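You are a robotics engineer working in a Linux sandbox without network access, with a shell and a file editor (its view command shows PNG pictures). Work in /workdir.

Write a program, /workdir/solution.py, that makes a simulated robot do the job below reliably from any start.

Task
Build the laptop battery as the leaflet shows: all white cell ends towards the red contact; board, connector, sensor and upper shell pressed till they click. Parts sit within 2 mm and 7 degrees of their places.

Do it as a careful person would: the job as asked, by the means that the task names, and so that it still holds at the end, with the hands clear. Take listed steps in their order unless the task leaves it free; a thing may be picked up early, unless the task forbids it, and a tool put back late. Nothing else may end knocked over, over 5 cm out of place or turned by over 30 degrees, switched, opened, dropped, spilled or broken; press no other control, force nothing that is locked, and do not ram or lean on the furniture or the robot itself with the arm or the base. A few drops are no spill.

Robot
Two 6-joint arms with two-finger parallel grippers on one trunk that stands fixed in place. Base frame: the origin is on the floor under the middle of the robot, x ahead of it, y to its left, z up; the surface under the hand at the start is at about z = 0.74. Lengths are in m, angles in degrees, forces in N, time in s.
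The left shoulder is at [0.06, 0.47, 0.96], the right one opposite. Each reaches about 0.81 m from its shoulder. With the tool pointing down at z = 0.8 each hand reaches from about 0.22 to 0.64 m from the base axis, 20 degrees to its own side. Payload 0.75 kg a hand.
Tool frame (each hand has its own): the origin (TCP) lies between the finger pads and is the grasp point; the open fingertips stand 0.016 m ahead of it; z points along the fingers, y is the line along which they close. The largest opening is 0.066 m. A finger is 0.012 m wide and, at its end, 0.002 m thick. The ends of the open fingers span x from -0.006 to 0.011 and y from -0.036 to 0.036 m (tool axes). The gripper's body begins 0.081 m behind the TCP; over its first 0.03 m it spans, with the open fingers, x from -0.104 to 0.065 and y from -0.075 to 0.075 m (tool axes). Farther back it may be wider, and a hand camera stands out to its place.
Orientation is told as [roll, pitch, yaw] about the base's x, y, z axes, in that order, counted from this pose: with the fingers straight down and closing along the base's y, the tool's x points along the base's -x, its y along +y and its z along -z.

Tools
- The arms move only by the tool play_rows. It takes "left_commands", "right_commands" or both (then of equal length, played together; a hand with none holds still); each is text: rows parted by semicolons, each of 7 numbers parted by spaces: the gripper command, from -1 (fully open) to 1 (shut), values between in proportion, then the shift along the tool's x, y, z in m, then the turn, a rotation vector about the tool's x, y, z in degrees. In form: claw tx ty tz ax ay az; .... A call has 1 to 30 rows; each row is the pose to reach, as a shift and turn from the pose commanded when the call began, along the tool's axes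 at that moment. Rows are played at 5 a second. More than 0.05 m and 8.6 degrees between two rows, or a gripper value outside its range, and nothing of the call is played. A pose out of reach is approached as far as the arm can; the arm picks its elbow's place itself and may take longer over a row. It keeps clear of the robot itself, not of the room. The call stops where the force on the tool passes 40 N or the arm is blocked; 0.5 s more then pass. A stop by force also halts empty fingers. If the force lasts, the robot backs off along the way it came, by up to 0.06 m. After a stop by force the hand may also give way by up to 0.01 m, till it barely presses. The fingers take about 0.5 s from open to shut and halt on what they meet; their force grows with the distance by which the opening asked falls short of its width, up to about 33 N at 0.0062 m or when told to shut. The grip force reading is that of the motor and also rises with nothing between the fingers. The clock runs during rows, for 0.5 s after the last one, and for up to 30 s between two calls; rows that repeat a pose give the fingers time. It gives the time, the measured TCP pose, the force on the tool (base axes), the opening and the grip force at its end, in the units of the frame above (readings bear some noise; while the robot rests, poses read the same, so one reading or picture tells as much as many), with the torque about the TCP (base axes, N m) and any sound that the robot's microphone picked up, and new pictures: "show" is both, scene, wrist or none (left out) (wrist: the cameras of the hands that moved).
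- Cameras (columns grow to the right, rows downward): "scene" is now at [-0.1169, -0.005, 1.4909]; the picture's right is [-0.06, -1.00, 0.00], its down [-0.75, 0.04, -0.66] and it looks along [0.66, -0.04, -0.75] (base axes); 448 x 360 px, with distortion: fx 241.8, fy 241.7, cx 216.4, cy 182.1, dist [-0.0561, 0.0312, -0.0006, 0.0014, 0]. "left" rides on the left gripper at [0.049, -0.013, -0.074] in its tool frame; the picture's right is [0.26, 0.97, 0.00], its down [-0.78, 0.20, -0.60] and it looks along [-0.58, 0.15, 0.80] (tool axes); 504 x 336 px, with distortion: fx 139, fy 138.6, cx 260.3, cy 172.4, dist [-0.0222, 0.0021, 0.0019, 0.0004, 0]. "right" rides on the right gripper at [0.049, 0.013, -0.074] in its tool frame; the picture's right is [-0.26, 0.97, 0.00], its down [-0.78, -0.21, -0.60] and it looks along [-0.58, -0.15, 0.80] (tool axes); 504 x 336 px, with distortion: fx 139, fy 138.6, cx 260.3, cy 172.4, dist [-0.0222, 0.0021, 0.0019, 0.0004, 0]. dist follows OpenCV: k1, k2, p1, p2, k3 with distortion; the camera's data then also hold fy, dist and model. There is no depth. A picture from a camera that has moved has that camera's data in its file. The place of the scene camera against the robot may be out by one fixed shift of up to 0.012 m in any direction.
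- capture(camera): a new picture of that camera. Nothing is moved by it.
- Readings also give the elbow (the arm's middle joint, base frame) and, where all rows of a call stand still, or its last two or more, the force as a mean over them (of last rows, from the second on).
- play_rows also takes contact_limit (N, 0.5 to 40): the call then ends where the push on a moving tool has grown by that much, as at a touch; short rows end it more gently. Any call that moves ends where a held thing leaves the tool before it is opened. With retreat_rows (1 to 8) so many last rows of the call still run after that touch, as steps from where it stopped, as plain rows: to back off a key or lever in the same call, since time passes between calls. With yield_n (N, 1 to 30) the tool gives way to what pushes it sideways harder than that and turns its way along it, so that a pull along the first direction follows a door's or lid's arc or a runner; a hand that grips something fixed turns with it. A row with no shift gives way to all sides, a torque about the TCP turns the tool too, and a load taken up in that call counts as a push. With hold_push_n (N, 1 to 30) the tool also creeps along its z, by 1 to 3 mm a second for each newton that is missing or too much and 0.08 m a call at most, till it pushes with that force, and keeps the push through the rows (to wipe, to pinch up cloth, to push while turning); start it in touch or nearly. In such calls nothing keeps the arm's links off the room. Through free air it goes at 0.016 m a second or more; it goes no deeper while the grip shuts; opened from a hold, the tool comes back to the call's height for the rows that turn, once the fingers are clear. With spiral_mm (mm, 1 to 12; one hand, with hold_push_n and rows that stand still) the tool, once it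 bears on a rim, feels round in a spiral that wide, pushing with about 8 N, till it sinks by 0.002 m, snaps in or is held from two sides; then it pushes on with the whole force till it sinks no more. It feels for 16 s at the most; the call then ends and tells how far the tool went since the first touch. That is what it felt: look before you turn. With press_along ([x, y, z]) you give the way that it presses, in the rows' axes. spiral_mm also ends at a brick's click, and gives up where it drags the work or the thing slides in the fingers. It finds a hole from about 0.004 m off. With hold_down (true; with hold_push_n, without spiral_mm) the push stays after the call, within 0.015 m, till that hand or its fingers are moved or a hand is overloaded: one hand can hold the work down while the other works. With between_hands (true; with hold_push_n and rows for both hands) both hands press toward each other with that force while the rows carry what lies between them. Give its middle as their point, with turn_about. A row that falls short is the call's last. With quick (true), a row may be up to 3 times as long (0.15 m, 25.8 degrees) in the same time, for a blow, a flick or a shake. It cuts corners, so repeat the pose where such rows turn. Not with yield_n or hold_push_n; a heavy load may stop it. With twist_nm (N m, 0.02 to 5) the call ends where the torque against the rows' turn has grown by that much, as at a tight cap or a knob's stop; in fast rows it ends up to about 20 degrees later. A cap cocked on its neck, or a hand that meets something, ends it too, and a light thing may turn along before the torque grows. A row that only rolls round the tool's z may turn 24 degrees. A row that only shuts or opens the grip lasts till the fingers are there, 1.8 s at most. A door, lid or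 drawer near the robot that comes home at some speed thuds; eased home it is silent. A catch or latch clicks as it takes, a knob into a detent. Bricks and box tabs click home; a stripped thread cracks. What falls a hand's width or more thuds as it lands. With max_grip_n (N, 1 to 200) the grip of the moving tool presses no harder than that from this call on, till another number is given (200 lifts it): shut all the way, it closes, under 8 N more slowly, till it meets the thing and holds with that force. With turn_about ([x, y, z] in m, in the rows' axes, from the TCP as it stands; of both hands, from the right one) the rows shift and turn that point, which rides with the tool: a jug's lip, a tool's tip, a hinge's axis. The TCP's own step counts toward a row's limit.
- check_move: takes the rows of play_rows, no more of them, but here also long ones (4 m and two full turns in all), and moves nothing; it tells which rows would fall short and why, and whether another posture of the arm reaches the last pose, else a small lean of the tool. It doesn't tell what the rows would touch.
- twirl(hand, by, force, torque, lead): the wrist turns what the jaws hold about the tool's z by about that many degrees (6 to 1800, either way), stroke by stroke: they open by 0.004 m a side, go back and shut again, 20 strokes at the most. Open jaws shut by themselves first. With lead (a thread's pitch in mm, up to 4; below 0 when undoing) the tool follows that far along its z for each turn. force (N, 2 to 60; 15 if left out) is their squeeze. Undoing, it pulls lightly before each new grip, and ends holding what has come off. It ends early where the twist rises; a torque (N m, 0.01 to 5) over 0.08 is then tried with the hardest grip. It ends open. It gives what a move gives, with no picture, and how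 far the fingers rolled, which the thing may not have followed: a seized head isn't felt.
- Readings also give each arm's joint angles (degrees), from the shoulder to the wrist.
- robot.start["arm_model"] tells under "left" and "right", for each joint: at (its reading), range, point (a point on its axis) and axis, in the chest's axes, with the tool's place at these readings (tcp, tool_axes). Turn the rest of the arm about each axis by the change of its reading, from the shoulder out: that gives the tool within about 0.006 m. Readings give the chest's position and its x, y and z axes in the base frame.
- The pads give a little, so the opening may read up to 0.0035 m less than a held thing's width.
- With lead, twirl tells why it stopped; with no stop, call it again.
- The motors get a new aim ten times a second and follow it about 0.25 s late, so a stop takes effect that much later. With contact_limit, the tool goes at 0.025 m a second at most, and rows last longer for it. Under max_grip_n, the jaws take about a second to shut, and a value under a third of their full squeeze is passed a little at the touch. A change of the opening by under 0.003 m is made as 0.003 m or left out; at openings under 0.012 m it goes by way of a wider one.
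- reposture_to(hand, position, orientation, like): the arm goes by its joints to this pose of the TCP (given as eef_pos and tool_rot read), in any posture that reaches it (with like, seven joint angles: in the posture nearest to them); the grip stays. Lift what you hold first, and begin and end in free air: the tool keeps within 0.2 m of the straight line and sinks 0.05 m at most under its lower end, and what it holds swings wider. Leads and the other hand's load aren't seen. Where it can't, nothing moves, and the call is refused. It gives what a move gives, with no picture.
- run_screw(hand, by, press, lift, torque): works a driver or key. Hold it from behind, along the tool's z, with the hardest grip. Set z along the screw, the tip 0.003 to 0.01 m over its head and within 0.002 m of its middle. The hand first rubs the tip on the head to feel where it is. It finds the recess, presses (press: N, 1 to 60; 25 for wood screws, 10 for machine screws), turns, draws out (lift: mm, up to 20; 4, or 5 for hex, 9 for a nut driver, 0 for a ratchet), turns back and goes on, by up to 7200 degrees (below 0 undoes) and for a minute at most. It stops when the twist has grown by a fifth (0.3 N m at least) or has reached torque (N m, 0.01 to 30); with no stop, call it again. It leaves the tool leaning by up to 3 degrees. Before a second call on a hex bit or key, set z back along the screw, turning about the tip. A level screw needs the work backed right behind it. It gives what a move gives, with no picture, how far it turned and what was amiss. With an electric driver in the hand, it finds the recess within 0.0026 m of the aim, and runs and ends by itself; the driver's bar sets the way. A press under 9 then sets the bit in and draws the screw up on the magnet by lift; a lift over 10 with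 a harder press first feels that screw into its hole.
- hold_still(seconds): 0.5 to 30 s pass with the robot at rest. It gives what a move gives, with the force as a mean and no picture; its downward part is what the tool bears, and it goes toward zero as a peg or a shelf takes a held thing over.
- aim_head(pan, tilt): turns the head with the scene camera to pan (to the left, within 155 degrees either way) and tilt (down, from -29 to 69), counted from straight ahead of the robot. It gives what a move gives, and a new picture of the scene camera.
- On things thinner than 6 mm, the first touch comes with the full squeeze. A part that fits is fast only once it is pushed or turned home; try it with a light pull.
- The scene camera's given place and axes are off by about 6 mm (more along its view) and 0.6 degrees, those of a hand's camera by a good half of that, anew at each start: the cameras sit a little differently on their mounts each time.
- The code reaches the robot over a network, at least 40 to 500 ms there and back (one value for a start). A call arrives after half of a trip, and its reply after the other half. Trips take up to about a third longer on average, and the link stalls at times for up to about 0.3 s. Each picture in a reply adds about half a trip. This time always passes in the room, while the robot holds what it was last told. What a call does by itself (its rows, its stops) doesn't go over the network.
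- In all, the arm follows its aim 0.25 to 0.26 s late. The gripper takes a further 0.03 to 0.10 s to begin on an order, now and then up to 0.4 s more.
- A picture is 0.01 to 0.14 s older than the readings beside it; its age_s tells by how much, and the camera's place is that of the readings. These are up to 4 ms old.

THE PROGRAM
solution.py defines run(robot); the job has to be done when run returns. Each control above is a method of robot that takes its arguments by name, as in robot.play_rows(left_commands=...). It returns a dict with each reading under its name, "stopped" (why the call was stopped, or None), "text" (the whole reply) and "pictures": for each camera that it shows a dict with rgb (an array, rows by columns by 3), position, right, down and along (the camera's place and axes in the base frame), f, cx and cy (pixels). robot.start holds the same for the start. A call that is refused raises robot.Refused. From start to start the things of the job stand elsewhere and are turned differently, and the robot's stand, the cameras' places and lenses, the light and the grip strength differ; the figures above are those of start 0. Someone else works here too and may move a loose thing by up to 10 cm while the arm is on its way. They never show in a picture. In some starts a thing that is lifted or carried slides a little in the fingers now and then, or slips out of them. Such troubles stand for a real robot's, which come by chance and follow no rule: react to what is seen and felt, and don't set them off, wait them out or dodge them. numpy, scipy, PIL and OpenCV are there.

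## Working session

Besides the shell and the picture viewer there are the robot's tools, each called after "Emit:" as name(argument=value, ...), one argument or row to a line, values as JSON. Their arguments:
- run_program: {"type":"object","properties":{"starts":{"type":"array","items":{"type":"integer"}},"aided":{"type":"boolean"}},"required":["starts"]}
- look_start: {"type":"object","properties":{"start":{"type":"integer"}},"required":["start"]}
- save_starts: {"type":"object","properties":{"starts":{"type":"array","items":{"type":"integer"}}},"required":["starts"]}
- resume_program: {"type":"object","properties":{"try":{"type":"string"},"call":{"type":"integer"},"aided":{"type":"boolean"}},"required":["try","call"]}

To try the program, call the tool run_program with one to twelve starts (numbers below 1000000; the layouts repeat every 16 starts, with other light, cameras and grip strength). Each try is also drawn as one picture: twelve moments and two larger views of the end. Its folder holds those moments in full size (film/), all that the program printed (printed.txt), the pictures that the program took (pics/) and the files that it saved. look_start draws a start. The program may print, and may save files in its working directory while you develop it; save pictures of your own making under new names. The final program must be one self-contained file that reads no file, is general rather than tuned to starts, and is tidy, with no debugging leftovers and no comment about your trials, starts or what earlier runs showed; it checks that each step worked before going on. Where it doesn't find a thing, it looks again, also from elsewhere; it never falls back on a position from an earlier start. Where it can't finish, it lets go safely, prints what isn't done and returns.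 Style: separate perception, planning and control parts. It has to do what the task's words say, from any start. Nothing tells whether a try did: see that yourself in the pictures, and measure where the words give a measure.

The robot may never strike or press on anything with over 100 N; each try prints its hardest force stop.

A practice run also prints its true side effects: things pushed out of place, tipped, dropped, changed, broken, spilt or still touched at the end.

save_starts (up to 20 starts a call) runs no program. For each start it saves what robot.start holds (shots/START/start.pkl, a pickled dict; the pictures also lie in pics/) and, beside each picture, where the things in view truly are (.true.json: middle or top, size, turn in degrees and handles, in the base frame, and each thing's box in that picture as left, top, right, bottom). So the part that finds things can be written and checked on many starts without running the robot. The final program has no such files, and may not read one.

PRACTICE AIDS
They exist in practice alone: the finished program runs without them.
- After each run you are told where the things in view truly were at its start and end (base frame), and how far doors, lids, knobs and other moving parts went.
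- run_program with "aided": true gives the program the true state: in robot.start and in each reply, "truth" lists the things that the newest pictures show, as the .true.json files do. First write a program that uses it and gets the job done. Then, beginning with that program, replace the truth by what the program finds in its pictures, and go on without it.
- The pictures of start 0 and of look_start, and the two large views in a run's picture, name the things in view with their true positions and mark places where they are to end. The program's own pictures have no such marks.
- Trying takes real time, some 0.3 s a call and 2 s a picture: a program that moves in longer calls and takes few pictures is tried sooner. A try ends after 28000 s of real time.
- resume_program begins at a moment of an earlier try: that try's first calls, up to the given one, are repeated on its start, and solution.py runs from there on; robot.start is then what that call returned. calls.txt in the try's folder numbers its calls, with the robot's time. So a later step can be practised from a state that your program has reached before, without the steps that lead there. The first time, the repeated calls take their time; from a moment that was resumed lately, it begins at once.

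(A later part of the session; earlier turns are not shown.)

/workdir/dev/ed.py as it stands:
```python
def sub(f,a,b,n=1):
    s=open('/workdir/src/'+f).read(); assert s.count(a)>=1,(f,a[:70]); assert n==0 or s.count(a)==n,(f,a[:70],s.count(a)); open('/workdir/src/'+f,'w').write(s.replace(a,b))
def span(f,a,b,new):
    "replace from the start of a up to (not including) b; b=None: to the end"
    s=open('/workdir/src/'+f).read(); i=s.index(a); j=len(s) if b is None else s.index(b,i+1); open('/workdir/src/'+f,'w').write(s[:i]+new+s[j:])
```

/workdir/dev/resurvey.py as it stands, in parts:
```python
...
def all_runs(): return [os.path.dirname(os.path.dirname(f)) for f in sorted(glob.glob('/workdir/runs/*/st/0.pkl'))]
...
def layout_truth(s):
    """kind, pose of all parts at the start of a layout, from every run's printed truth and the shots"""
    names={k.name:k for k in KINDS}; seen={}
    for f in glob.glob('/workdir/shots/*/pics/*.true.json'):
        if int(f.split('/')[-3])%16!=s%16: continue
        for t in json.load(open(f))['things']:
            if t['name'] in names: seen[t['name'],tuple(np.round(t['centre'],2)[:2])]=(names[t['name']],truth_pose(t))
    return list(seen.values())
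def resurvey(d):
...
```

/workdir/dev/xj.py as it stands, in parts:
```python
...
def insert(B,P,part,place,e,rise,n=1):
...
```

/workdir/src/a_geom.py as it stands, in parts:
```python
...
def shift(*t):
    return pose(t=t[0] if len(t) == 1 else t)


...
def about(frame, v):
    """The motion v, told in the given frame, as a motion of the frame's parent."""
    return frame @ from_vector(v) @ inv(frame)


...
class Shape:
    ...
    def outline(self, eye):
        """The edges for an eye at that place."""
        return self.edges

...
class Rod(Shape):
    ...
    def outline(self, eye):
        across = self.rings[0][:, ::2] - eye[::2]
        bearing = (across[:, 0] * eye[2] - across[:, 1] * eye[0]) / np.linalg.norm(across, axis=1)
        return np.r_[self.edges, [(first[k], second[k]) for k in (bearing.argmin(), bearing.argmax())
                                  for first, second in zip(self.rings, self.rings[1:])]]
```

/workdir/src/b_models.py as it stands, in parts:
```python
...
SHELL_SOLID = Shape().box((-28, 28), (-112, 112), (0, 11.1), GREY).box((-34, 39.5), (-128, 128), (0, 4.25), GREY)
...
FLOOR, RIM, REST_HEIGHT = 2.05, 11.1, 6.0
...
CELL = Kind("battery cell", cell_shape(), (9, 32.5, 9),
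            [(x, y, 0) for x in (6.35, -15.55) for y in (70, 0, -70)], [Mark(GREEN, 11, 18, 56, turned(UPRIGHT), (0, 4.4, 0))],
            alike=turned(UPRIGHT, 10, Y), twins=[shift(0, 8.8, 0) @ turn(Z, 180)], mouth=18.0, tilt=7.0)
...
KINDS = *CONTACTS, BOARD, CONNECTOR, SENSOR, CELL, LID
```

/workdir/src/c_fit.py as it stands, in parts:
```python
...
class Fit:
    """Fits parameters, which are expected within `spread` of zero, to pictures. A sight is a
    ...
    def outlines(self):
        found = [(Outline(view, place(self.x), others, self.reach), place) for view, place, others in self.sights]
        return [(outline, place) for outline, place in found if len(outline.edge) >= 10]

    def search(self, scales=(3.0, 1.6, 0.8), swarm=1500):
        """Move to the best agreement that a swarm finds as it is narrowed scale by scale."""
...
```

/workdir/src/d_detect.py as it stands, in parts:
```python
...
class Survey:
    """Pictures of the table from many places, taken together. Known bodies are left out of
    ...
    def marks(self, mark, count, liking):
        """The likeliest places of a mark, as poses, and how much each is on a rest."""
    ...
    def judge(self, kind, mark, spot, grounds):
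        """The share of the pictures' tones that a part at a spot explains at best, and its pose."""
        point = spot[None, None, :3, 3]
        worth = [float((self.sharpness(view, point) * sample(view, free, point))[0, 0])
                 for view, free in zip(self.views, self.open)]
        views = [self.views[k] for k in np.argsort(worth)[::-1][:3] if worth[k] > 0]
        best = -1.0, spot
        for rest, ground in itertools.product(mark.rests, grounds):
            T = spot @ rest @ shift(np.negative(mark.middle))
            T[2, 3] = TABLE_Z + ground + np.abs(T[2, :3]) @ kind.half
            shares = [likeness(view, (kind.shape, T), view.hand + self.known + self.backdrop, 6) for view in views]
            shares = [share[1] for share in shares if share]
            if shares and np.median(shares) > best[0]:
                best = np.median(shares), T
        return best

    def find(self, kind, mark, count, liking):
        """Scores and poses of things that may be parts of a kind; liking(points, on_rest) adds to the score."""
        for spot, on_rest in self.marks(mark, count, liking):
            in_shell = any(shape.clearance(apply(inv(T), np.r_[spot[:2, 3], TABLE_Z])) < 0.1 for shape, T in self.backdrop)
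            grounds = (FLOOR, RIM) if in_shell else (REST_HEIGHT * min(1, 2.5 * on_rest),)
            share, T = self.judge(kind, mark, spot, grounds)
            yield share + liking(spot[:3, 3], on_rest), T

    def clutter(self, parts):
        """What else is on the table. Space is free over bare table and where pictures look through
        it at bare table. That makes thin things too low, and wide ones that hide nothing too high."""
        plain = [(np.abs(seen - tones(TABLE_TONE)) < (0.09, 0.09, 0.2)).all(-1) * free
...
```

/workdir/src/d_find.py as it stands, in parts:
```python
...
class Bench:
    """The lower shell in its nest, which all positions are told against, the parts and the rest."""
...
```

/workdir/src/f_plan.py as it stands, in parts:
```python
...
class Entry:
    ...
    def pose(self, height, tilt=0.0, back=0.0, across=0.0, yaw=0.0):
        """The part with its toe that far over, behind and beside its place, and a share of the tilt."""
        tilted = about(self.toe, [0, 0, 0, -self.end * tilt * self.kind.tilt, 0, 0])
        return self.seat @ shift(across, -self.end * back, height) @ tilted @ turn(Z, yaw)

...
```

```bash
cd /workdir && cat src/b_models.py; cat dev/resurvey.py dev/t_sv.py
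```

```text
# ======================================================================================
# What the things look like. Every part has its origin in its middle and, when it is in
# place, the axes of the base frame. Tones are told against a table of TABLE_TONE.
# ======================================================================================

TABLE_TONE = np.array([130.0, 130.0, 130.0])
GREY, DARK, BLACK, METAL = (122, 121, 121), (58, 58, 58), (45, 44, 43), (200, 196, 190)
RED, WHITE, LABEL, PINK = (190, 72, 68), (222, 217, 206), (230, 230, 225), (185, 125, 140)
YELLOW, BLUE, ORANGE, GREEN = (205, 177, 55), (75, 115, 192), (225, 132, 65), (68, 156, 91)


def finger_shape(side):
    """One finger of a shut gripper in the tool frame; its inner face is toed in."""
    def inner(x, z):
        return x, side * (0.1 + 0.102 * (16 - z)), z

    def outer(x, z):
        return x, side * (1.5 + 0.44 * (16 - max(z, -38))), z

    face = [(7.8, 16), (-2.1, 16), (-24.6, -45), (18.1, -38)]
    loop = [(19 + 6.8 * np.cos(a), -51.5 + 6.8 * np.sin(a)) for a in np.radians([-90, -60, -30, 0, 25, 50])]
    shape = Shape().box((-19, 17.3), (side * 6.8, side * 24.5), (-85, -57), BLACK, False)
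    for corners in (face + [(-25.6, -57), (18.1, -57)], loop + [face[3], (0, -57)]):
        shape.hull([f(*corner) for corner in corners for f in (inner, outer)], BLACK)
    return shape.lines([(inner(*face[0]), inner(*face[1])), (inner(*face[1]), inner(*face[2])),
                        (inner(*face[0]), inner(*face[3])), (outer(*face[0]), outer(*face[3])),
                        (inner(*face[0]), outer(*face[0])), (inner(1, -0.8), inner(-17.6, -53.7)),
                        (inner(1, -0.8), inner(9, -42))])


OPEN = 66.0
DOWN = np.diag([-1.0, 1, -1, 1])
TIP = shift(3, 0, 16)
FINGERS = {side: finger_shape(side) for side in (-1, 1)}


def fingers(tool, gap):
    return [(shape, tool @ shift(0, side * gap / 2, 0)) for side, shape in FINGERS.items()]


def grey(tone):
    return tone, tone, tone


def shell_shape():
    """The lower shell; its origin is on the table under its middle."""
    shape = Shape().box((-28, 15.75), (-112, 112), (0, 2.05), grey(108), False)
    shape.box((15.75, 28), (-112, 112), (0, 2.05), grey(52), False)
    shape.box((28, 34), (-112, 112), (-1, 0), grey(75), False)
    for k in (-1, 1):
        shape.box((k * 26.65, k * 28), (-112, 112), (0, 9), grey(105), False)
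        shape.box((-28, 28), (k * 110.65, k * 112), (0, 9), grey(105), False)
        shape.box((k * 25, k * 26.65), (-110.65, 110.65), (0, 11.1), grey(112), False)
        shape.box((-26.65, 26.65), (k * 109.1, k * 110.65), (0, 11.1), grey(112), False)
        shape.box((-25, 15.75), (k * 107.55, k * 109.1), (2.05, 8.25), DARK if k > 0 else RED)
    for x, y, z in (28, 112, (0, 9)), (26.65, 110.65, (9, 11.1)), (25, 109.1, (2.05, 11.1)):
        shape.lines(Shape().box((-x, x), (-y, y), z, GREY).edges)
    shape.box((15.75, 18), (-109.1, 109.1), (2.05, 11), GREY)
    for y in (-102.2, -99.45), (-82.75, -79.95), (-75.15, -72.4), (-37.7, -34), (-2.1, 0.6), (101.45, 104.2):
        shape.box((18, 25), y, (2.05, 9.7), grey(110))
    for y in (-70, 0, 70):
        shape.box((-6.1, -3.1), (y - 32.65, y + 32.65), (2.05, 10.5), grey(135))
        for k, x in itertools.product((-1, 1), ((-25, -23.2), (13.95, 15.75))):
            shape.box(x, (y + k * 32.65, y + k * 31.1), (2.05, 4), grey(70))
    return shape


def nest_shape():
    shape = Shape().box((34.15, 39.55), (-113, 113), (0, 4.25), METAL)
    for k in (-1, 1):
        for x in (-34.15, 34.15), (34.15, 39.55):
            shape.box(x, (k * 113, k * 128), (0, 4.25), METAL)
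        for x in (-34.15, -28.87), (28.87, 34.15):
            shape.box(x, (k * 96.3, k * 113), (0, 4.25), METAL)
    return shape


SHELL, NEST = shell_shape(), nest_shape()
SHELL_SOLID = Shape().box((-28, 28), (-112, 112), (0, 11.1), GREY).box((-34, 39.5), (-128, 128), (0, 4.25), GREY)
TRUNK = Shape().box((-100, 145), (-600, 600), (600, 920), BLACK)
FLOOR, RIM, REST_HEIGHT = 2.05, 11.1, 6.0


UPRIGHT, FACE_UP, FACE_DOWN = np.eye(4), turn(Y, 90), turn(Y, -90)


def turned(rest, step=180, axis=Z):
    return [turn(axis, angle) @ rest for angle in range(0, 360, step)]


class Mark(collections.namedtuple("Mark", "colour height width length rests middle", defaults=[(0, 0, 0)])):
    """A patch of colour over the table, the ways in which a part may lie along it, and where it is on the part."""


class Kind:
    """A kind of part.
    places: where it goes in the lower shell (x, y, turn).
    marks: how it shows from afar as it is laid out, and how else after a fall.
    alike: turns that change nothing. twins: turns that change only its looks.
    mouth, tilt: how high over its seat it meets its neighbours, and how steeply it is led in.
    catch: how high over its seat it is held up till it is pressed and clicks; 0 if it has no catch.
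    plain: how plainly it shows against the lower shell, and so how far a picture of it there is trusted."""

    def __init__(self, name, shape, half, places, marks, alike=(UPRIGHT,), twins=(),
                 mouth=7.65, tilt=10.0, catch=0.0, base=FLOOR, plain=0.8):
        self.name, self.shape, self.half = name, shape, np.array(half, float)
        self.places = [shift(x, y, base + half[2]) @ turn(Z, angle) for x, y, angle in places]
        self.marks, self.alike, self.twins = marks, np.array(alike), np.array([UPRIGHT, *twins])
        self.mouth, self.tilt, self.catch, self.plain = mouth, tilt, catch, plain
        self.cloud = self.half * np.array(list(itertools.product((-1, 1), np.linspace(-1, 1, 3 + int(half[1] / 8)), (-1, 1))))
        self.solid = Shape().hull(np.concatenate(shape.corners).clip(-self.half, self.half), GREY)


def contact(name, colour, places, glare=0.0, plain=0.4):
    """Bright things look a little larger than they are, by their glare."""
    shape = Shape().box(*np.outer(np.add((2, 20, 9), glare), (-1, 1)), colour)
    for k in (-1, 1):
        shape.patch((2 + glare) * k, (-16, 16), (-4.5, 4.5), grey(150))
    marks = Mark(colour, 22, 6, 40, [UPRIGHT]), Mark(colour, 6, 18, 40, [FACE_UP])
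    return Kind(name, shape, (2, 20, 9), [(-4.6, y, 90) for y in places], marks, alike=turned(UPRIGHT),
                mouth=RIM - FLOOR, plain=plain)


CHIPS = -32.0, 0.0, 32.0


def board_shape():
    shape = Shape().box((-1, 1), (-50, 50), (-4.4, 9), YELLOW).box((-3.1, 3.1), (-50, 50), (-9, -4.4), grey(68))
    for k, y in itertools.product((-1, 1), CHIPS):
        shape.box((k, 2.55 * k), (y - 6.9, y + 6.9), (-2.2, 6), grey(78))
    return shape


PIN_PITCH = 4.1


def connector_shape():
    shape = Shape().box((-3, 3), (-17, 17), (-12, 12), BLUE)
    for y in PIN_PITCH * np.arange(-3, 4):
        shape.box((-2, 2), (y - 0.8, y + 0.8), (12, 12.02), (200, 180, 130), False)
    return shape


def sensor_shape():
    return Shape().box((-3.3, 3.3), (-8.3, 8.3), (-9.3, 9.3), ORANGE).patch(-3.3, (-5.2, 5.2), (-2.7, 5.9), (190, 185, 180))


def cell_shape():
    return Rod(9, (-32.5, -23.7, 32.5), (WHITE, GREEN)).disc(0, 0.39, grey(160)).disc(-1, 0.84, grey(160))


def lid_shape():
    shape = Shape().box((-28, 28), (-112, 112), (-7.5, 7.5), grey(114))
    return shape.patch((-20.05, 14.15), (-25.4, 95.15), 7.5, LABEL).patch((17.8, 25.3), (-72.4, -37.7), 7.5, BLACK)


MINUS = contact("minus contact", grey(50), [105], plain=0.2)
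BRIDGE = contact("bridge contact", WHITE, [35, -35], 0.13)
PLUS = contact("plus contact", RED, [-105])
BOARD = Kind("control board", board_shape(), (3.1, 50, 9), [(21.5, 51.0, 0)],
             [Mark(YELLOW, 7, 14, 100, turned(FACE_UP), (0, 0, 2))], twins=[turn(X, 180)], tilt=4.0, catch=1.0)
CONNECTOR = Kind("connector", connector_shape(), (3, 17, 12), [(21.5, -55.05, 0)],
                 [Mark(BLUE, 7, 24, 34, [FACE_UP]), Mark(BLUE, 20, 8, 34, [UPRIGHT])], twins=[turn(X, 180)], catch=4.0)
SENSOR = Kind("heat sensor", sensor_shape(), (3, 8, 9), [(21.5, -91.1, 0)],
              [Mark(ORANGE, 7, 18, 18, turned(FACE_UP, 90)), Mark(ORANGE, 7, 18, 18, turned(FACE_DOWN, 90)[:2] + [UPRIGHT])],
              twins=[turn(X, a) for a in (90, 180, 270)], tilt=17.0, catch=1.0)
CELL = Kind("battery cell", cell_shape(), (9, 32.5, 9),
            [(x, y, 0) for x in (6.35, -15.55) for y in (70, 0, -70)], [Mark(GREEN, 11, 18, 56, turned(UPRIGHT), (0, 4.4, 0))],
            alike=turned(UPRIGHT, 10, Y), twins=[shift(0, 8.8, 0) @ turn(Z, 180)], mouth=18.0, tilt=7.0)
LID = Kind("upper battery shell", lid_shape(), (28, 112, 7.5), [(0, 0, 0)],
           [Mark(LABEL, 15, 34, 120, turned(UPRIGHT), (-3, 35, 7.5))], twins=[shift(-5.9, 69.75, 0) @ turn(Z, 180)],
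           mouth=17.0, tilt=0.7, catch=1.0, base=9.0)
CONTACTS = MINUS, BRIDGE, PLUS
KINDS = *CONTACTS, BOARD, CONNECTOR, SENSOR, CELL, LID
from lib import *
def all_runs(): return [os.path.dirname(os.path.dirname(f)) for f in sorted(glob.glob('/workdir/runs/*/st/0.pkl'))]
def _pic(f):
    j=json.load(open(f)); j['rgb']=cv2.imread(f[:-5]+'.png')[:,:,::-1]; return j
def layout_truth(s):
    """kind, pose of all parts at the start of a layout, from every run's printed truth and the shots"""
    names={k.name:k for k in KINDS}; seen={}
    for f in glob.glob('/workdir/shots/*/pics/*.true.json'):
        if int(f.split('/')[-3])%16!=s%16: continue
        for t in json.load(open(f))['things']:
            if t['name'] in names: seen[t['name'],tuple(np.round(t['centre'],2)[:2])]=(names[t['name']],truth_pose(t))
    return list(seen.values())
def resurvey(d):
    S=pickle.load(open(d+'/st/0.pkl','rb')); s=int(d.split('start')[-1]); views=[]
    num=lambda f:int(os.path.basename(f).split('_')[0])
    for side,sign,A in zip(('left','right'),(1,-1),S['arms']):
        fs=sorted(glob.glob('%s/pics/*_%s.json'%(d,side)),key=num)[1:10]
        chain=Chain([60,470*sign,960]); cal=Calibration(chain); cal.x,cal.P,cal.q=A['cal']
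        R=np.array([[.26*sign,.97,0],[-.78,.205*sign,-.6],[-.58,.15*sign,.8]]).T
        m=pickle.load(open('/workdir/dev/mount0.pkl','rb'))[side]
        for f,gap in zip(fs,(66,66,66,66,66,66,36,66,36)):
            v=View(_pic(f),A['gain']); v.q=chain.inverse(v.told@inv(m)); v.gap=gap; v.side=side
            cal.move_to(v.q); v.tool=cal.tool(v.q); v.pose=v.tool@A['mount']; v.file=f; views.append(v)
    sc=View(_pic(sorted(glob.glob(d+'/pics/*_scene.json'),key=num)[1])); sc.rgb*=table_gain(sc,S['shell'])
    F=S['shell']@shift(-SHELL_AT(s))
    return S,views,sc,[(k,F@T) for k,T in layout_truth(s)]
from resurvey import *
runs=all_runs()[int(sys.argv[1])::2]; out=[]
for d in runs:
    S,views,sc,truth=resurvey(d); B=Bench(); B.shell=S['shell']
    sv=Survey(views+[sc],[(SHELL_SOLID,B.shell)])
    for kind in KINDS:
        liking=functools.partial(B.liking,kind,True); mark=kind.marks[0]
        for spot,on_rest in sv.marks(mark,len(kind.places)+6,liking):
            share,T=sv.judge(kind,mark,spot,(REST_HEIGHT*min(1,2.5*on_rest),))
            ts=[np.linalg.norm((t-T)[:2,3]) for k,t in truth if k is kind]; off=min(ts+[999])
            ag=[]
            if kind in CONTACTS or kind is SENSOR:
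                point=spot[None,None,:3,3]
                worth=[float((sv.sharpness(v,point)*sample(v,f,point))[0,0]) for v,f in zip(sv.views,sv.open)]
                for k in np.argsort(worth)[::-1][:3]:
                    v=sv.views[k]
                    f=Fit([(v,lambda x:[(kind.shape,about(shift(T[:3,3]),x)@T)],v.hand+sv.known)],(4,4,1.5,.3,.3,5),reach=500.).search((1.6,.8),300)
                    o=f.outlines(); ag.append(o[0][0].agreement(f.sights[0][1](f.x)) if o else np.nan)
            out.append(dict(run=os.path.basename(d),kind=KINDS.index(kind),share=share,like=float(liking(spot[:3,3],on_rest)),on_rest=on_rest,off=off,T=T,ag=ag,which=int(np.argmin(ts)) if ts else -1,n=len(ts)))
    print(d,flush=True)
pickle.dump(out,open('/workdir/dev/sv%s.pkl'%sys.argv[1],'wb'))
```

```bash
cd /workdir && sed -n 1,272p src/c_fit.py
```

```text
# ======================================================================================
# Perception: pictures, and the fitting of shapes to their edges
# ======================================================================================

class View:
    """One picture with its lens and the believed pose of its camera."""

    BLUR = 0.6

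    def __init__(self, picture, gain=1.0):
        self.lens = np.array([[picture["f"], 0, picture["cx"]],
                              [0, picture["fy"], picture["cy"]], [0, 0, 1]])
        self.dist = np.array(picture["dist"], float)
        axes = np.array([picture["right"], picture["down"], picture["along"]], float).T
        self.told = pose(Rotation.from_matrix(axes).as_matrix(),
                         1000 * np.array(picture["position"]))
        self.pose = self.told.copy()
        self.rgb = np.asarray(picture["rgb"], np.float32) * np.float32(gain)
        self.height, self.width = self.rgb.shape[:2]
        self.arm = self.q = self.tool = self.gap = None

    def pixels(self, points):
        """Pixels of points that are given in the camera's frame."""
        depth = np.maximum(points[..., 2], 1.0)
        x, y = points[..., 0] / depth, points[..., 1] / depth
        k1, k2, p1, p2, k3 = self.dist
        r2 = np.minimum(x * x + y * y, 9.0)
        gain = 1 + r2 * (k1 + r2 * (k2 + r2 * k3))
        u = x * gain + 2 * p1 * x * y + p2 * (r2 + 2 * x * x)
        v = y * gain + p1 * (r2 + 2 * y * y) + 2 * p2 * x * y
        return np.stack([u, v], -1) * self.lens.diagonal()[:2] + self.lens[:2, 2]

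    def project(self, points):
        return self.pixels(apply(inv(self.pose), points))

    def rays(self, pixels):
        """Directions, in the base frame, in which pixels look."""
        flat = cv2.undistortPointsIter(np.array(pixels, float).reshape(-1, 1, 2), self.lens,
                                       self.dist, None, None, (3, 20, 1e-6)).reshape(-1, 2)
        return np.c_[flat, np.ones(len(flat))] @ self.pose[:3, :3].T

    def on_level(self, pixels, z):
        rays, eye = self.rays(pixels), self.pose[:3, 3]
        return eye + rays * ((z - eye[2]) / rays[:, 2:])

    def inside(self, pixels, margin=3):
        return ((pixels > margin) & (pixels < np.array([self.width, self.height]) - 1 - margin)).all(-1)

    @property
    def hand(self):
        """The fingers that stand in the picture."""
        return [] if self.tool is None else fingers(self.tool, self.gap)

    @functools.lru_cache(maxsize=8)
    def slopes(self, smooth):
        """The picture's gradient (rows, columns, direction, colour), a pixel weight that
        evens out strong and faint edges, and the local brightness."""
        soft = cv2.GaussianBlur(self.rgb, (0, 0), smooth)
        slope = np.stack(np.gradient(soft, axis=(1, 0)), 2)
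        step = np.sqrt((slope ** 2).sum((2, 3))) * np.float32(2.5 * self.width_of_edge(smooth))
        step = cv2.GaussianBlur(cv2.dilate(step, np.ones((5, 5))), (0, 0), 1.5)
        return slope, 1 / (step + 25), cv2.GaussianBlur(self.rgb.mean(2), (0, 0), 3)

    def width_of_edge(self, smooth):
        return np.sqrt(self.BLUR ** 2 + smooth ** 2 + 1 / 3)


def cast(bodies, eye, rays, shrink=0.0):
    """Depth and shaded colour of what rays meet among (shape, pose) pairs."""
    first = np.full(len(rays), np.inf)
    colour = np.tile(TABLE_TONE, (len(rays), 1))
    for shape, T in bodies:
        centre = T[:3, 3] - eye
        near = np.flatnonzero(centre @ centre - (rays @ centre) ** 2 / (rays ** 2).sum(1) < shape.radius ** 2)
        if len(near):
            t, tone, normal = shape.cast(-centre @ T[:3, :3], rays[near] @ T[:3, :3], shrink)
            hit = t < first[near]
            first[near[hit]] = t[hit]
            colour[near[hit]] = tone[hit] * (0.6 + 0.4 * np.maximum(normal[hit] @ T[2, :3], 0))[:, None]
    return first, colour


class Outline:
    """Points along the visible edges of some bodies, grouped into short pieces, each with
    the contrast that the bodies' colours let one expect."""

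    STEP, PIECE = 1.0, 9

    def __init__(self, view, bodies, others=(), reach=260.0):
        self.view = view
        self.eyes = [apply(inv(T), view.pose[:3, 3]) for _, T in bodies]
        edges = self.edges(bodies)
        probe = view.pixels(edges[:, :1] + np.linspace(0, 1, 9)[:, None] * np.diff(edges, axis=1))
        pace = np.linalg.norm(np.diff(probe, axis=1), axis=2).clip(1e-3, 150)
        run = np.c_[np.zeros(len(pace)), pace.cumsum(1)]
        count = np.ceil(run[:, -1] / self.STEP).astype(int)
        self.edge = np.repeat(np.arange(len(edges)), count)
        self.along = np.concatenate([np.interp((np.arange(n) + 0.5) / n * r[-1], r, np.linspace(0, 1, 9))
                                     for n, r in zip(count, run)])
        self.part = 1.0 / count[self.edge]
        self.length = run[self.edge, -1] * self.part
        self.piece = self.edge * 1000 + np.concatenate([np.arange(n) * max(1, round(n / self.PIECE)) // n
                                                        for n in count])
        points = self.points(edges)
        self.keep((points[:, 2] > 12) & view.inside(view.pixels(points), 4)
                  & (np.linalg.norm(points, axis=1) < reach))
        eye, scene = view.pose[:3, 3], list(bodies) + list(others)
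        rays = apply(view.pose, self.points(edges)) - eye
        self.keep(cast(scene, eye, rays, 0.03)[0] > 1)
        if not len(self.edge):
            self.expected = np.zeros((0, 3))
            return
        pixels, normals = self.locate(edges)
        first, count = np.unique(self.piece, return_index=True, return_counts=True)[1:]
        middle = first + count // 2
        ahead, behind = (cast(scene, eye, view.rays(pixels[middle] + side * normals[middle]))[1]
                         for side in (0.15, -0.15))
        self.expected = 2 * (ahead - behind) / (ahead + behind).mean(1, keepdims=True)

    def keep(self, chosen):
        self.edge, self.along = self.edge[chosen], self.along[chosen]
        self.part, self.length = self.part[chosen], self.length[chosen]
        self.piece = np.unique(self.piece[chosen], return_inverse=True)[1]

    def edges(self, bodies):
        camera = inv(self.view.pose)
        return np.concatenate([apply(camera @ T, shape.outline(eye))
                               for (shape, T), eye in zip(bodies, self.eyes)])

    def points(self, edges, ahead=0.0):
        t = (self.along + ahead * self.part)[:, None]
        return edges[self.edge, 0] * (1 - t) + edges[self.edge, 1] * t

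    def locate(self, edges):
        pixels = self.view.pixels(self.points(edges))
        run = self.view.pixels(self.points(edges, 0.1)) - pixels
        normals = run[:, ::-1] * [1, -1]
        return pixels, normals / (np.linalg.norm(normals, axis=1, keepdims=True) + 1e-12)

    def scores(self, points, normals, chosen, smooth):
        """From -1 to 1, for each of a stack of placings of the chosen points: how well the
        picture shows the expected contrasts there. Hue counts for more than shade."""
        view = self.view
        slope, weight, _ = view.slopes(smooth)
        wanted = 3 * self.expected - 2 * self.expected.mean(1, keepdims=True)
        wanted = (wanted / (np.linalg.norm(wanted, axis=1, keepdims=True) + 1))[self.piece[chosen]].astype(np.float32)
        at = view.pixels(points).astype(np.float32)
        total = 0.0
        for k in (0, 1):
            seen = cv2.remap(slope[:, :, k] * weight[..., None], at, None, cv2.INTER_LINEAR)
            total += seen.reshape(len(at), -1) @ (wanted * normals[:, k:k + 1]).ravel()
        return total * 2.5 * view.width_of_edge(smooth) / (np.linalg.norm(wanted, axis=1).sum() + 1e-6)

    def agreement(self, bodies, smooth=0.6):
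        if len(self.edge) < 10:
            return 0.0
        edges = self.edges(bodies)
        return float(self.scores(self.points(edges)[None], self.locate(edges)[1], slice(None), smooth)[0])

    def linearise(self, place, x, spread):
        """Some of the points, their normals, and how they move for each parameter's spread."""
        size = np.linalg.norm(self.expected, axis=1)[self.piece]
        chosen = np.flatnonzero(size >= min(0.3, np.median(size)))
        chosen = chosen[::1 + len(chosen) // 400]
        edges = self.edges(place(x))
        points, normals = self.points(edges)[chosen], self.locate(edges)[1][chosen]
        moves = np.stack([self.points(self.edges(place(x + 0.01 * e)))[chosen] - points for e in np.diag(spread)])
        across = ((self.view.pixels(points + moves) - self.view.pixels(points)) * normals).sum(2)
        return chosen, points, normals, 100 * moves, 100 * across

    def equations(self, place, x, smooth):
        """Normal equations for a step of the parameters x of place(x). The picture's gradient
        is explained by blurred edges whose contrasts are solved for along with the step."""
        view, size = self.view, len(x)
        slope, weight, level = view.slopes(smooth)
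        pixels, normals = self.locate(self.edges(place(x)))
        moves = np.stack([((view.pixels(self.points(self.edges(place(x + 0.01 * e)))) - pixels) * normals).sum(1)
                          for e in np.eye(size)], 1) * 100
        width = view.width_of_edge(smooth)
        radius = int(np.ceil(2.4 * width))
        grid = np.array([g for g in itertools.product(range(-radius, radius + 1), repeat=2)
                         if np.hypot(*g) <= radius + 0.5])
        near = np.rint(pixels).astype(int)[:, None] + grid
        offset = near - pixels[:, None]
        bell = np.exp(-(offset ** 2).sum(2) / (2 * width ** 2)) / (2 * np.pi * width ** 2)
        bell *= self.length[:, None] * view.inside(near, 0)
        flank = bell * (offset * normals[:, None]).sum(2) / width ** 2
        cells, row = np.unique(near[..., 1].clip(0, view.height - 1) * view.width
                               + near[..., 0].clip(0, view.width - 1), return_inverse=True)
        row = (2 * row.reshape(bell.shape)[..., None] + [0, 1]).ravel()
        starts = np.arange(len(pixels) + 1) * 2 * len(grid)

        def spread(values):
            return sparse.csc_matrix(((values[..., None] * normals[:, None]).ravel(), row, starts),
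                                     (2 * len(cells), len(pixels)))

        member = sparse.csr_matrix((np.ones(len(pixels)), self.piece, np.arange(len(pixels) + 1)))
        drawn, moved = (spread(bell) @ member).tocsr(), spread(flank)
        seen = slope.reshape(-1, 2, 3)[cells].reshape(-1, 3)
        even = np.repeat(weight.ravel()[cells], 2) * 3.3
        centre = near[:, len(grid) // 2]
        bright = member.T @ level[centre[:, 1].clip(0, view.height - 1),
                                  centre[:, 0].clip(0, view.width - 1)] / np.bincount(self.piece)
        likely = self.expected * bright[:, None]
        firm = 1 / (0.6 * np.linalg.norm(likely, axis=1) + 0.15 * bright + 3) ** 2
        trust = even
        for _ in range(2):
            weighted = sparse.diags(trust) @ drawn
            solver = splu((weighted.T @ weighted + sparse.diags(firm)).tocsc())
            contrast = solver.solve(weighted.T @ (seen * trust[:, None]) + firm[:, None] * likely)
            left = seen - drawn @ contrast
            used, misfit = trust, (left ** 2).sum(1) * even ** 2
            trust = even / np.sqrt(1 + np.repeat(misfit[::2] + misfit[1::2], 2) * width ** 2 / 0.2)
        H, g = np.zeros((size, size)), np.zeros(size)
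        for k in range(3):
            J = (moved @ (contrast[self.piece, k:k + 1] * moves)) * used[:, None]
            cross = weighted.T @ J
            H += J.T @ J - cross.T @ solver.solve(cross)
            g += J.T @ (left[:, k] * used)
        return H, g


class Fit:
    """Fits parameters, which are expected within `spread` of zero, to pictures. A sight is a
    view, a function from the parameters to (shape, pose) pairs, and bodies that may hide them."""

    def __init__(self, sights, spread, x=None, reach=260.0):
        self.sights, self.spread, self.reach = sights, np.asarray(spread, float), reach
        self.x = np.zeros(len(spread)) if x is None else np.array(x, float)
        self.information = np.zeros((len(spread), len(spread)))
        self.agreement = self.length = 0.0

    def outlines(self):
        found = [(Outline(view, place(self.x), others, self.reach), place) for view, place, others in self.sights]
        return [(outline, place) for outline, place in found if len(outline.edge) >= 10]

    def search(self, scales=(3.0, 1.6, 0.8), swarm=1500):
        """Move to the best agreement that a swarm finds as it is narrowed scale by scale."""
        parts = [(outline, *outline.linearise(place, self.x, self.spread)) for outline, place in self.outlines()]
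        if not parts:
            return self
        chance, size = np.random.default_rng(len(parts[0][2])), len(self.x)
        across = np.concatenate([part[-1] for part in parts], 1)
        steps = np.r_[np.zeros((1, size)), chance.normal(size=(swarm, size))]
        for scale in np.repeat(scales, 3):
            score = np.mean([outline.scores(points + np.tensordot(steps, moves, 1), normals, chosen, scale)
                             for outline, chosen, points, normals, moves, _ in parts], 0)
            best = steps[np.argsort(0.002 * ((steps + self.x / self.spread) ** 2).sum(1) - score)[:20]]
            tight = 4 * np.eye(size) + across @ across.T * size / (across.shape[1] * scale ** 2)
            noise = chance.normal(size=(300, size)) @ np.linalg.inv(np.linalg.cholesky(tight))
            steps = np.r_[best, np.repeat(best, 15, 0) + noise]
        self.x = self.x + best[0] * self.spread
        return self

    def refine(self, smoothing=(1.0, 0.6)):
        prior = np.diag(self.spread ** -2.0)
        for smooth in smoothing:
            outlines = self.outlines()
            for _ in range(5 if outlines else 0):
                H, g = map(sum, zip(*(outline.equations(place, self.x, smooth) for outline, place in outlines)))
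                step = np.linalg.solve(H + prior, g - prior @ self.x)
                self.x, self.information = self.x + 1.2 * step, H
                if step @ H @ step < 1.0:
                    break
        self.length = sum(len(outline.edge) for outline, _ in outlines)
        self.agreement = sum(len(outline.edge) * outline.agreement(place(self.x))
                             for outline, place in outlines) / max(self.length, 1)
        return self

    @property
    def covariance(self):
        return np.linalg.inv(self.information + np.diag(self.spread ** -2.0))
```

```bash
cd /workdir && cat > dev/t2.py <<'E'
from resurvey import *
import collections
H=collections.defaultdict(list)
for s in range(16):
    for k,T in layout_truth(s):
        low=T[2,3]-(k.half[0] if k is CELL else np.abs(T[2,:3])@k.half)
        H[k.name].append(round(low-740,1))
for k,v in H.items(): print(k,collections.Counter(v))
E
dev/py dev/t2.py; cat dev/trace.py | head -150
```

```text
minus contact Counter({np.float64(6.0): 16})
bridge contact Counter({np.float64(6.0): 32})
plus contact Counter({np.float64(6.0): 16})
battery cell Counter({np.float64(0.0): 78, np.float64(6.0): 14, np.float64(3.0): 3, np.float64(5.0): 1})
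control board Counter({np.float64(-0.6): 11, np.float64(5.4): 2, np.float64(3.7): 1, np.float64(4.8): 1, np.float64(0.1): 1})
connector Counter({np.float64(0.0): 13, np.float64(4.6): 1, np.float64(2.4): 1, np.float64(2.8): 1})
heat sensor Counter({np.float64(0.0): 14, np.float64(6.0): 1})
upper battery shell Counter({np.float64(-0.5): 16})
import pickle, time, os
np.set_printoptions(suppress=True,linewidth=220,precision=2)
TR=dict(calls=[],fits=[],t0=time.time(),ims=[],n=0,verbose=True)
def trace_call(arm,free):
    TR['calls'].append((arm.side,arm.chain.inverse(arm.command),arm.q.copy(),arm.way.copy(),free,arm.reply['t'],np.r_[arm.reply[arm.side+'_wrist_force'],arm.reply[arm.side+'_wrist_torque']],arm.gap,arm.opening))
    TR['t']=arm.reply['t']
    txt=[l for l in arm.reply['text'].split('\n') if any(k in l for k in('sound','click','thud','crack','heard'))]
    if txt: note('SOUND',txt)
    if arm.reply['stopped']: note('STOPPED',str(arm.reply['stopped'])[:160].replace('\n',' '))
    if 'out of reach' in arm.reply['text']: note('SHORT',[l[:170] for l in arm.reply['text'].split('\n') if 'out of reach' in l])
    if truth_of(arm.reply): TR['truth']=truth_of(arm.reply)
def fmt(a):
    if hasattr(a,'_fields'): return ' '.join('%s %.1f'%x for x in zip(a._fields,a))
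    if isinstance(a,np.ndarray): return '['+' '.join('%.1f'%x for x in a.ravel())+']'
    if isinstance(a,list) and a and isinstance(a[0],tuple): return ' '.join('('+','.join(str(x) if not isinstance(x,(float,np.floating)) else '%g'%round(float(x),2) for x in t)+')' for t in a)
    return str(a)
def note(*a):
    with open('log.txt','a') as f: print('[%d %.0f]'%(TR['robot']._n,TR.get('t',0)),*map(fmt,a),file=f)
def trace_start(job):
    TR['robot']=job.rig.robot; TR['job']=job
    if 'dev_start' in globals(): dev_start(job)
def state_of(job):
    B=job.bench
    return dict(n=TR['robot']._n,shell=B.shell,play=B.play,clutter=B.clutter.__dict__,
        parts=[dict(p.__dict__,kind=KINDS.index(p.kind),holder=None,place=None if p.place is None else [q is p.place for q in p.kind.places].index(True)) for p in B.parts],
        arms=[dict(cal=(a.calibration.x,a.calibration.P,a.calibration.q),lag=(a.lag.x,a.lag.P),mount=a.mount,gain=a.gain,way=a.way,opening=a.opening,command=a.command) for a in job.rig.arms])
def trace_step(job,kind,place):
    k=[p is place for _,p in job.steps].index(True); note('=== STEP',k,kind.name,'cpu %.0f'%time.process_time())
    os.makedirs('st',exist_ok=True); pickle.dump(state_of(job),open('st/%d.pkl'%k,'wb'))
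def picture_of(view,bodies,others=(),label='',size=330,focus=None):
    o=Outline(view,bodies,others,400)
    px=o.locate(o.edges(bodies))[0] if len(o.edge) else np.array([[0,0],[view.width,view.height]])
    lo,hi=px.min(0)-10,px.max(0)+10
    if focus is not None: lo,hi=focus[:2],focus[2:]
    c,h=(np.add(lo,hi))/2,max(np.subtract(hi,lo).max()/2,35); z=size/(2*h)
    M=np.array([[-z,0,size/2+z*c[0]],[0,-z,size/2+z*c[1]]])
    im=cv2.warpAffine(view.rgb.clip(0,255).astype(np.uint8)[:,:,::-1],M,(size,size),flags=cv2.INTER_CUBIC)
    im=((im/255.)**.7*255).astype(np.uint8)
    for u,v in px@M[:,:2].T+M[:,2]:
        if 0<=u<size-1 and 0<=v<size-1: im[int(v+.5),int(u+.5)]=(255,0,255)
    cv2.putText(im,label,(3,13),0,.42,(0,255,255),1)
    return im
def keep_image(im):
    os.makedirs('fit',exist_ok=True); cv2.imwrite('fit/%03d.jpg'%TR['n'],im,[cv2.IMWRITE_JPEG_QUALITY,92]); TR['n']+=1
def trace_fit(tag,fit,*more):
    if not TR['verbose']: return
    view,place,others=fit.sights[-1]
    note(' fit',TR['n'],tag,'agr %.2f len %d'%(fit.agreement,fit.length),fit.x[:6],*more)
    keep_image(picture_of(view,place(fit.x),others,'%d %s %.2f'%(TR['n'],tag,fit.agreement)))
def trace_end():
    pickle.dump(TR['calls'],open('calls.pkl','wb')); note('real %.0f cpu %.0f'%(time.time()-TR['t0'],time.process_time()))
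def truth_of(o):
    t=o.get('truth',[]); return t['things'] if isinstance(t,dict) else t
def truth_pose(t):
    T=shift(np.array(t['centre'])*1000); n=t['name']
    if 'contact' in n: return T@turn(Z,t['yaw'])
    if n in('control board','connector','heat sensor'): return T@turn(Z,t['yaw']+270)@turn(Y,t['tilt'])
    return T@turn(Z,t['yaw']+90)@turn(X,0)
LIMIT,STEP_LIMIT=3200,600
class Enough(BaseException): pass
def trace_view(view): view.n=TR['robot']._n; view.truth=truth_of(view.arm.reply); view.side=view.arm.side; view.gain=view.arm.gain
def trace_move(job):
    if TR.get('t',0)>LIMIT or TR.get('t',0)-TR['t_step']>STEP_LIMIT: note('OUT OF TIME'); trace_end(); raise Enough
_step=trace_step
def trace_step(job,kind,place): TR['t_step']=TR.get('t',0); _step(job,kind,place)
_run=run
def run(robot):
    try: _run(robot)
    except Enough: print('out of time')
TR['cases']=[]
def true_frame(B):
    y=min((-90,-40,10,60,110,160),key=lambda y:abs(y-B.shell[1,3])); x=min((448,498),key=lambda x:abs(x-B.shell[0,3]))
    return B.shell@shift(-x,-y,-740)
def trace_case(B,part,views,spread,bodies,tag,T,seen):
    start=bodies(np.zeros(len(spread)),UPRIGHT)[0][1]; v=views[-1]; F=true_frame(B); true=None
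    ts=[t for t in v.truth if t['name']==part.kind.name]
    if ts:
        t=min(ts,key=lambda t:np.linalg.norm(apply(F,np.array(t['centre'])*1000)-start[:3,3])); c=apply(F,np.array(t['centre'])*1000)
        true=dict(t,at=c); d=T[:3,3]-c
        note('   truth',tag,'err',d,'tool',d@v.tool[:3,:3],'start off %.1f'%np.linalg.norm(start[:3,3]-c),'tilt',t['tilt'],'' if seen else 'UNSEEN')
    TR['cases'].append(dict(fit=TR['n']-1,tag=tag,kind=KINDS.index(part.kind),start=start,T=T,seen=seen,spread=np.array(spread),true=true,F=F,shell=B.shell,twins=part.twins,
        in_hand=part.in_hand,holder_gap=part.holder.gap if part.holder else None,others=[(KINDS.index(p.kind),p.pose) for p in B.parts if p is not part],
        views=[dict(n=w.n,side=w.side,pose=w.pose,tool=w.tool,gap=w.gap,gain=w.gain,q=w.q) for w in views]))
_end=trace_end
def trace_end(): pickle.dump(TR['cases'],open('cases.pkl','wb')); _end()
```

```bash
cd /workdir && python3 - <<'E'
import sys; sys.path.insert(0,'dev')
from ed import *
sub('c_fit.py','''                    break
        self.length = sum(len(outline.edge) for outline, _ in outlines)
''','''                    break
        return self.rate(outlines)

    def rate(self, outlines):
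        self.length = sum(len(outline.edge) for outline, _ in outlines)
''')
sub('d_detect.py','''        """The share of the pictures' tones that a part at a spot explains at best, and its pose."""
''','''        """How well the pictures' tones and edges bear out a part at a spot, and its pose."""
''')
sub('d_detect.py','''                best = np.median(shares), T
        return best
''','''                best = np.median(shares), T
        share, T = best
        return share + 2 * (self.edges_seen(kind, T, views) - 0.15 if share > -0.5 else 0), T

    def edges_seen(self, kind, T, views):
        """How well a part's edges agree with the pictures, each of which may be a little out."""
        def place(x):
            return [(kind.shape, about(shift(T[:3, 3]), x) @ T)]

        fits = [Fit([(view, place, view.hand + self.known + self.backdrop)], (4, 4, 1.5, 0.3, 0.3, 5), reach=500.0)
                for view in views]
        fits = [fit.search((1.6, 0.8), 300).rate(fit.outlines()) for fit in fits]
        return np.median([fit.agreement for fit in fits if fit.length] or [0.15])
''')
sub('d_detect.py','''            share, T = self.judge(kind, mark, spot, grounds)
            yield share + liking(spot[:3, 3], on_rest), T
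''','''            score, T = self.judge(kind, mark, spot, grounds)
            yield score + liking(spot[:3, 3], on_rest), T
''')
E
cat > dev/t_sv.py <<'E'
from resurvey import *
runs=all_runs()[int(sys.argv[1])::2]; out=[]
for d in runs:
    S,views,sc,truth=resurvey(d); B=Bench(); B.shell=S['shell']
    sv=Survey(views+[sc],[(SHELL_SOLID,B.shell)]); t0=time.process_time()
    es=sv.edges_seen; last=[0]
    def spy(*a): last[0]=es(*a); return last[0]
    sv.edges_seen=spy
    for kind in KINDS:
        liking=functools.partial(B.liking,kind,True); mark=kind.marks[0]
        for spot,on_rest in sv.marks(mark,len(kind.places)+5,liking):
            last[0]=.15; score,T=sv.judge(kind,mark,spot,(REST_HEIGHT*min(1,2.5*on_rest),))
            ts=[np.linalg.norm((t-T)[:2,3]) for k,t in truth if k is kind]; off=min(ts+[999])
            out.append(dict(run=os.path.basename(d),kind=KINDS.index(kind),share=score-2*(last[0]-.15),agr=last[0],like=float(liking(spot[:3,3],on_rest)),on_rest=on_rest,off=off,T=T,which=int(np.argmin(ts)) if ts else -1,n=len(ts)))
    print(d,'%.0f'%(time.process_time()-t0),flush=True)
pickle.dump(out,open('/workdir/dev/sv%s.pkl'%sys.argv[1],'wb'))
E
cat dev/py; cat dev/build; dev/build; (dev/py dev/t_sv.py 0 > /tmp/sv0.log 2>&1 &); (dev/py dev/t_sv.py 1 > /tmp/sv1.log 2>&1 &) ; sleep 100; cat /tmp/sv0.log /tmp/sv1.log
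```

```text
#!/bin/bash
cd /workdir; OMP_NUM_THREADS=1 OPENBLAS_NUM_THREADS=1 PYTHONPATH=/workdir/dev:$PYTHONPATH python3 "$@"
#!/bin/bash
cd /workdir; cat src/a_*.py src/[b-z]_*.py dev/trace.py "$@" > solution.py; python3 -m py_compile solution.py
/workdir/runs/013_start28 25
/workdir/runs/013_start33 24
/workdir/runs/014_start35 23
/workdir/runs/013_start29 24
/workdir/runs/014_start34 24
/workdir/runs/014_start36 24
```

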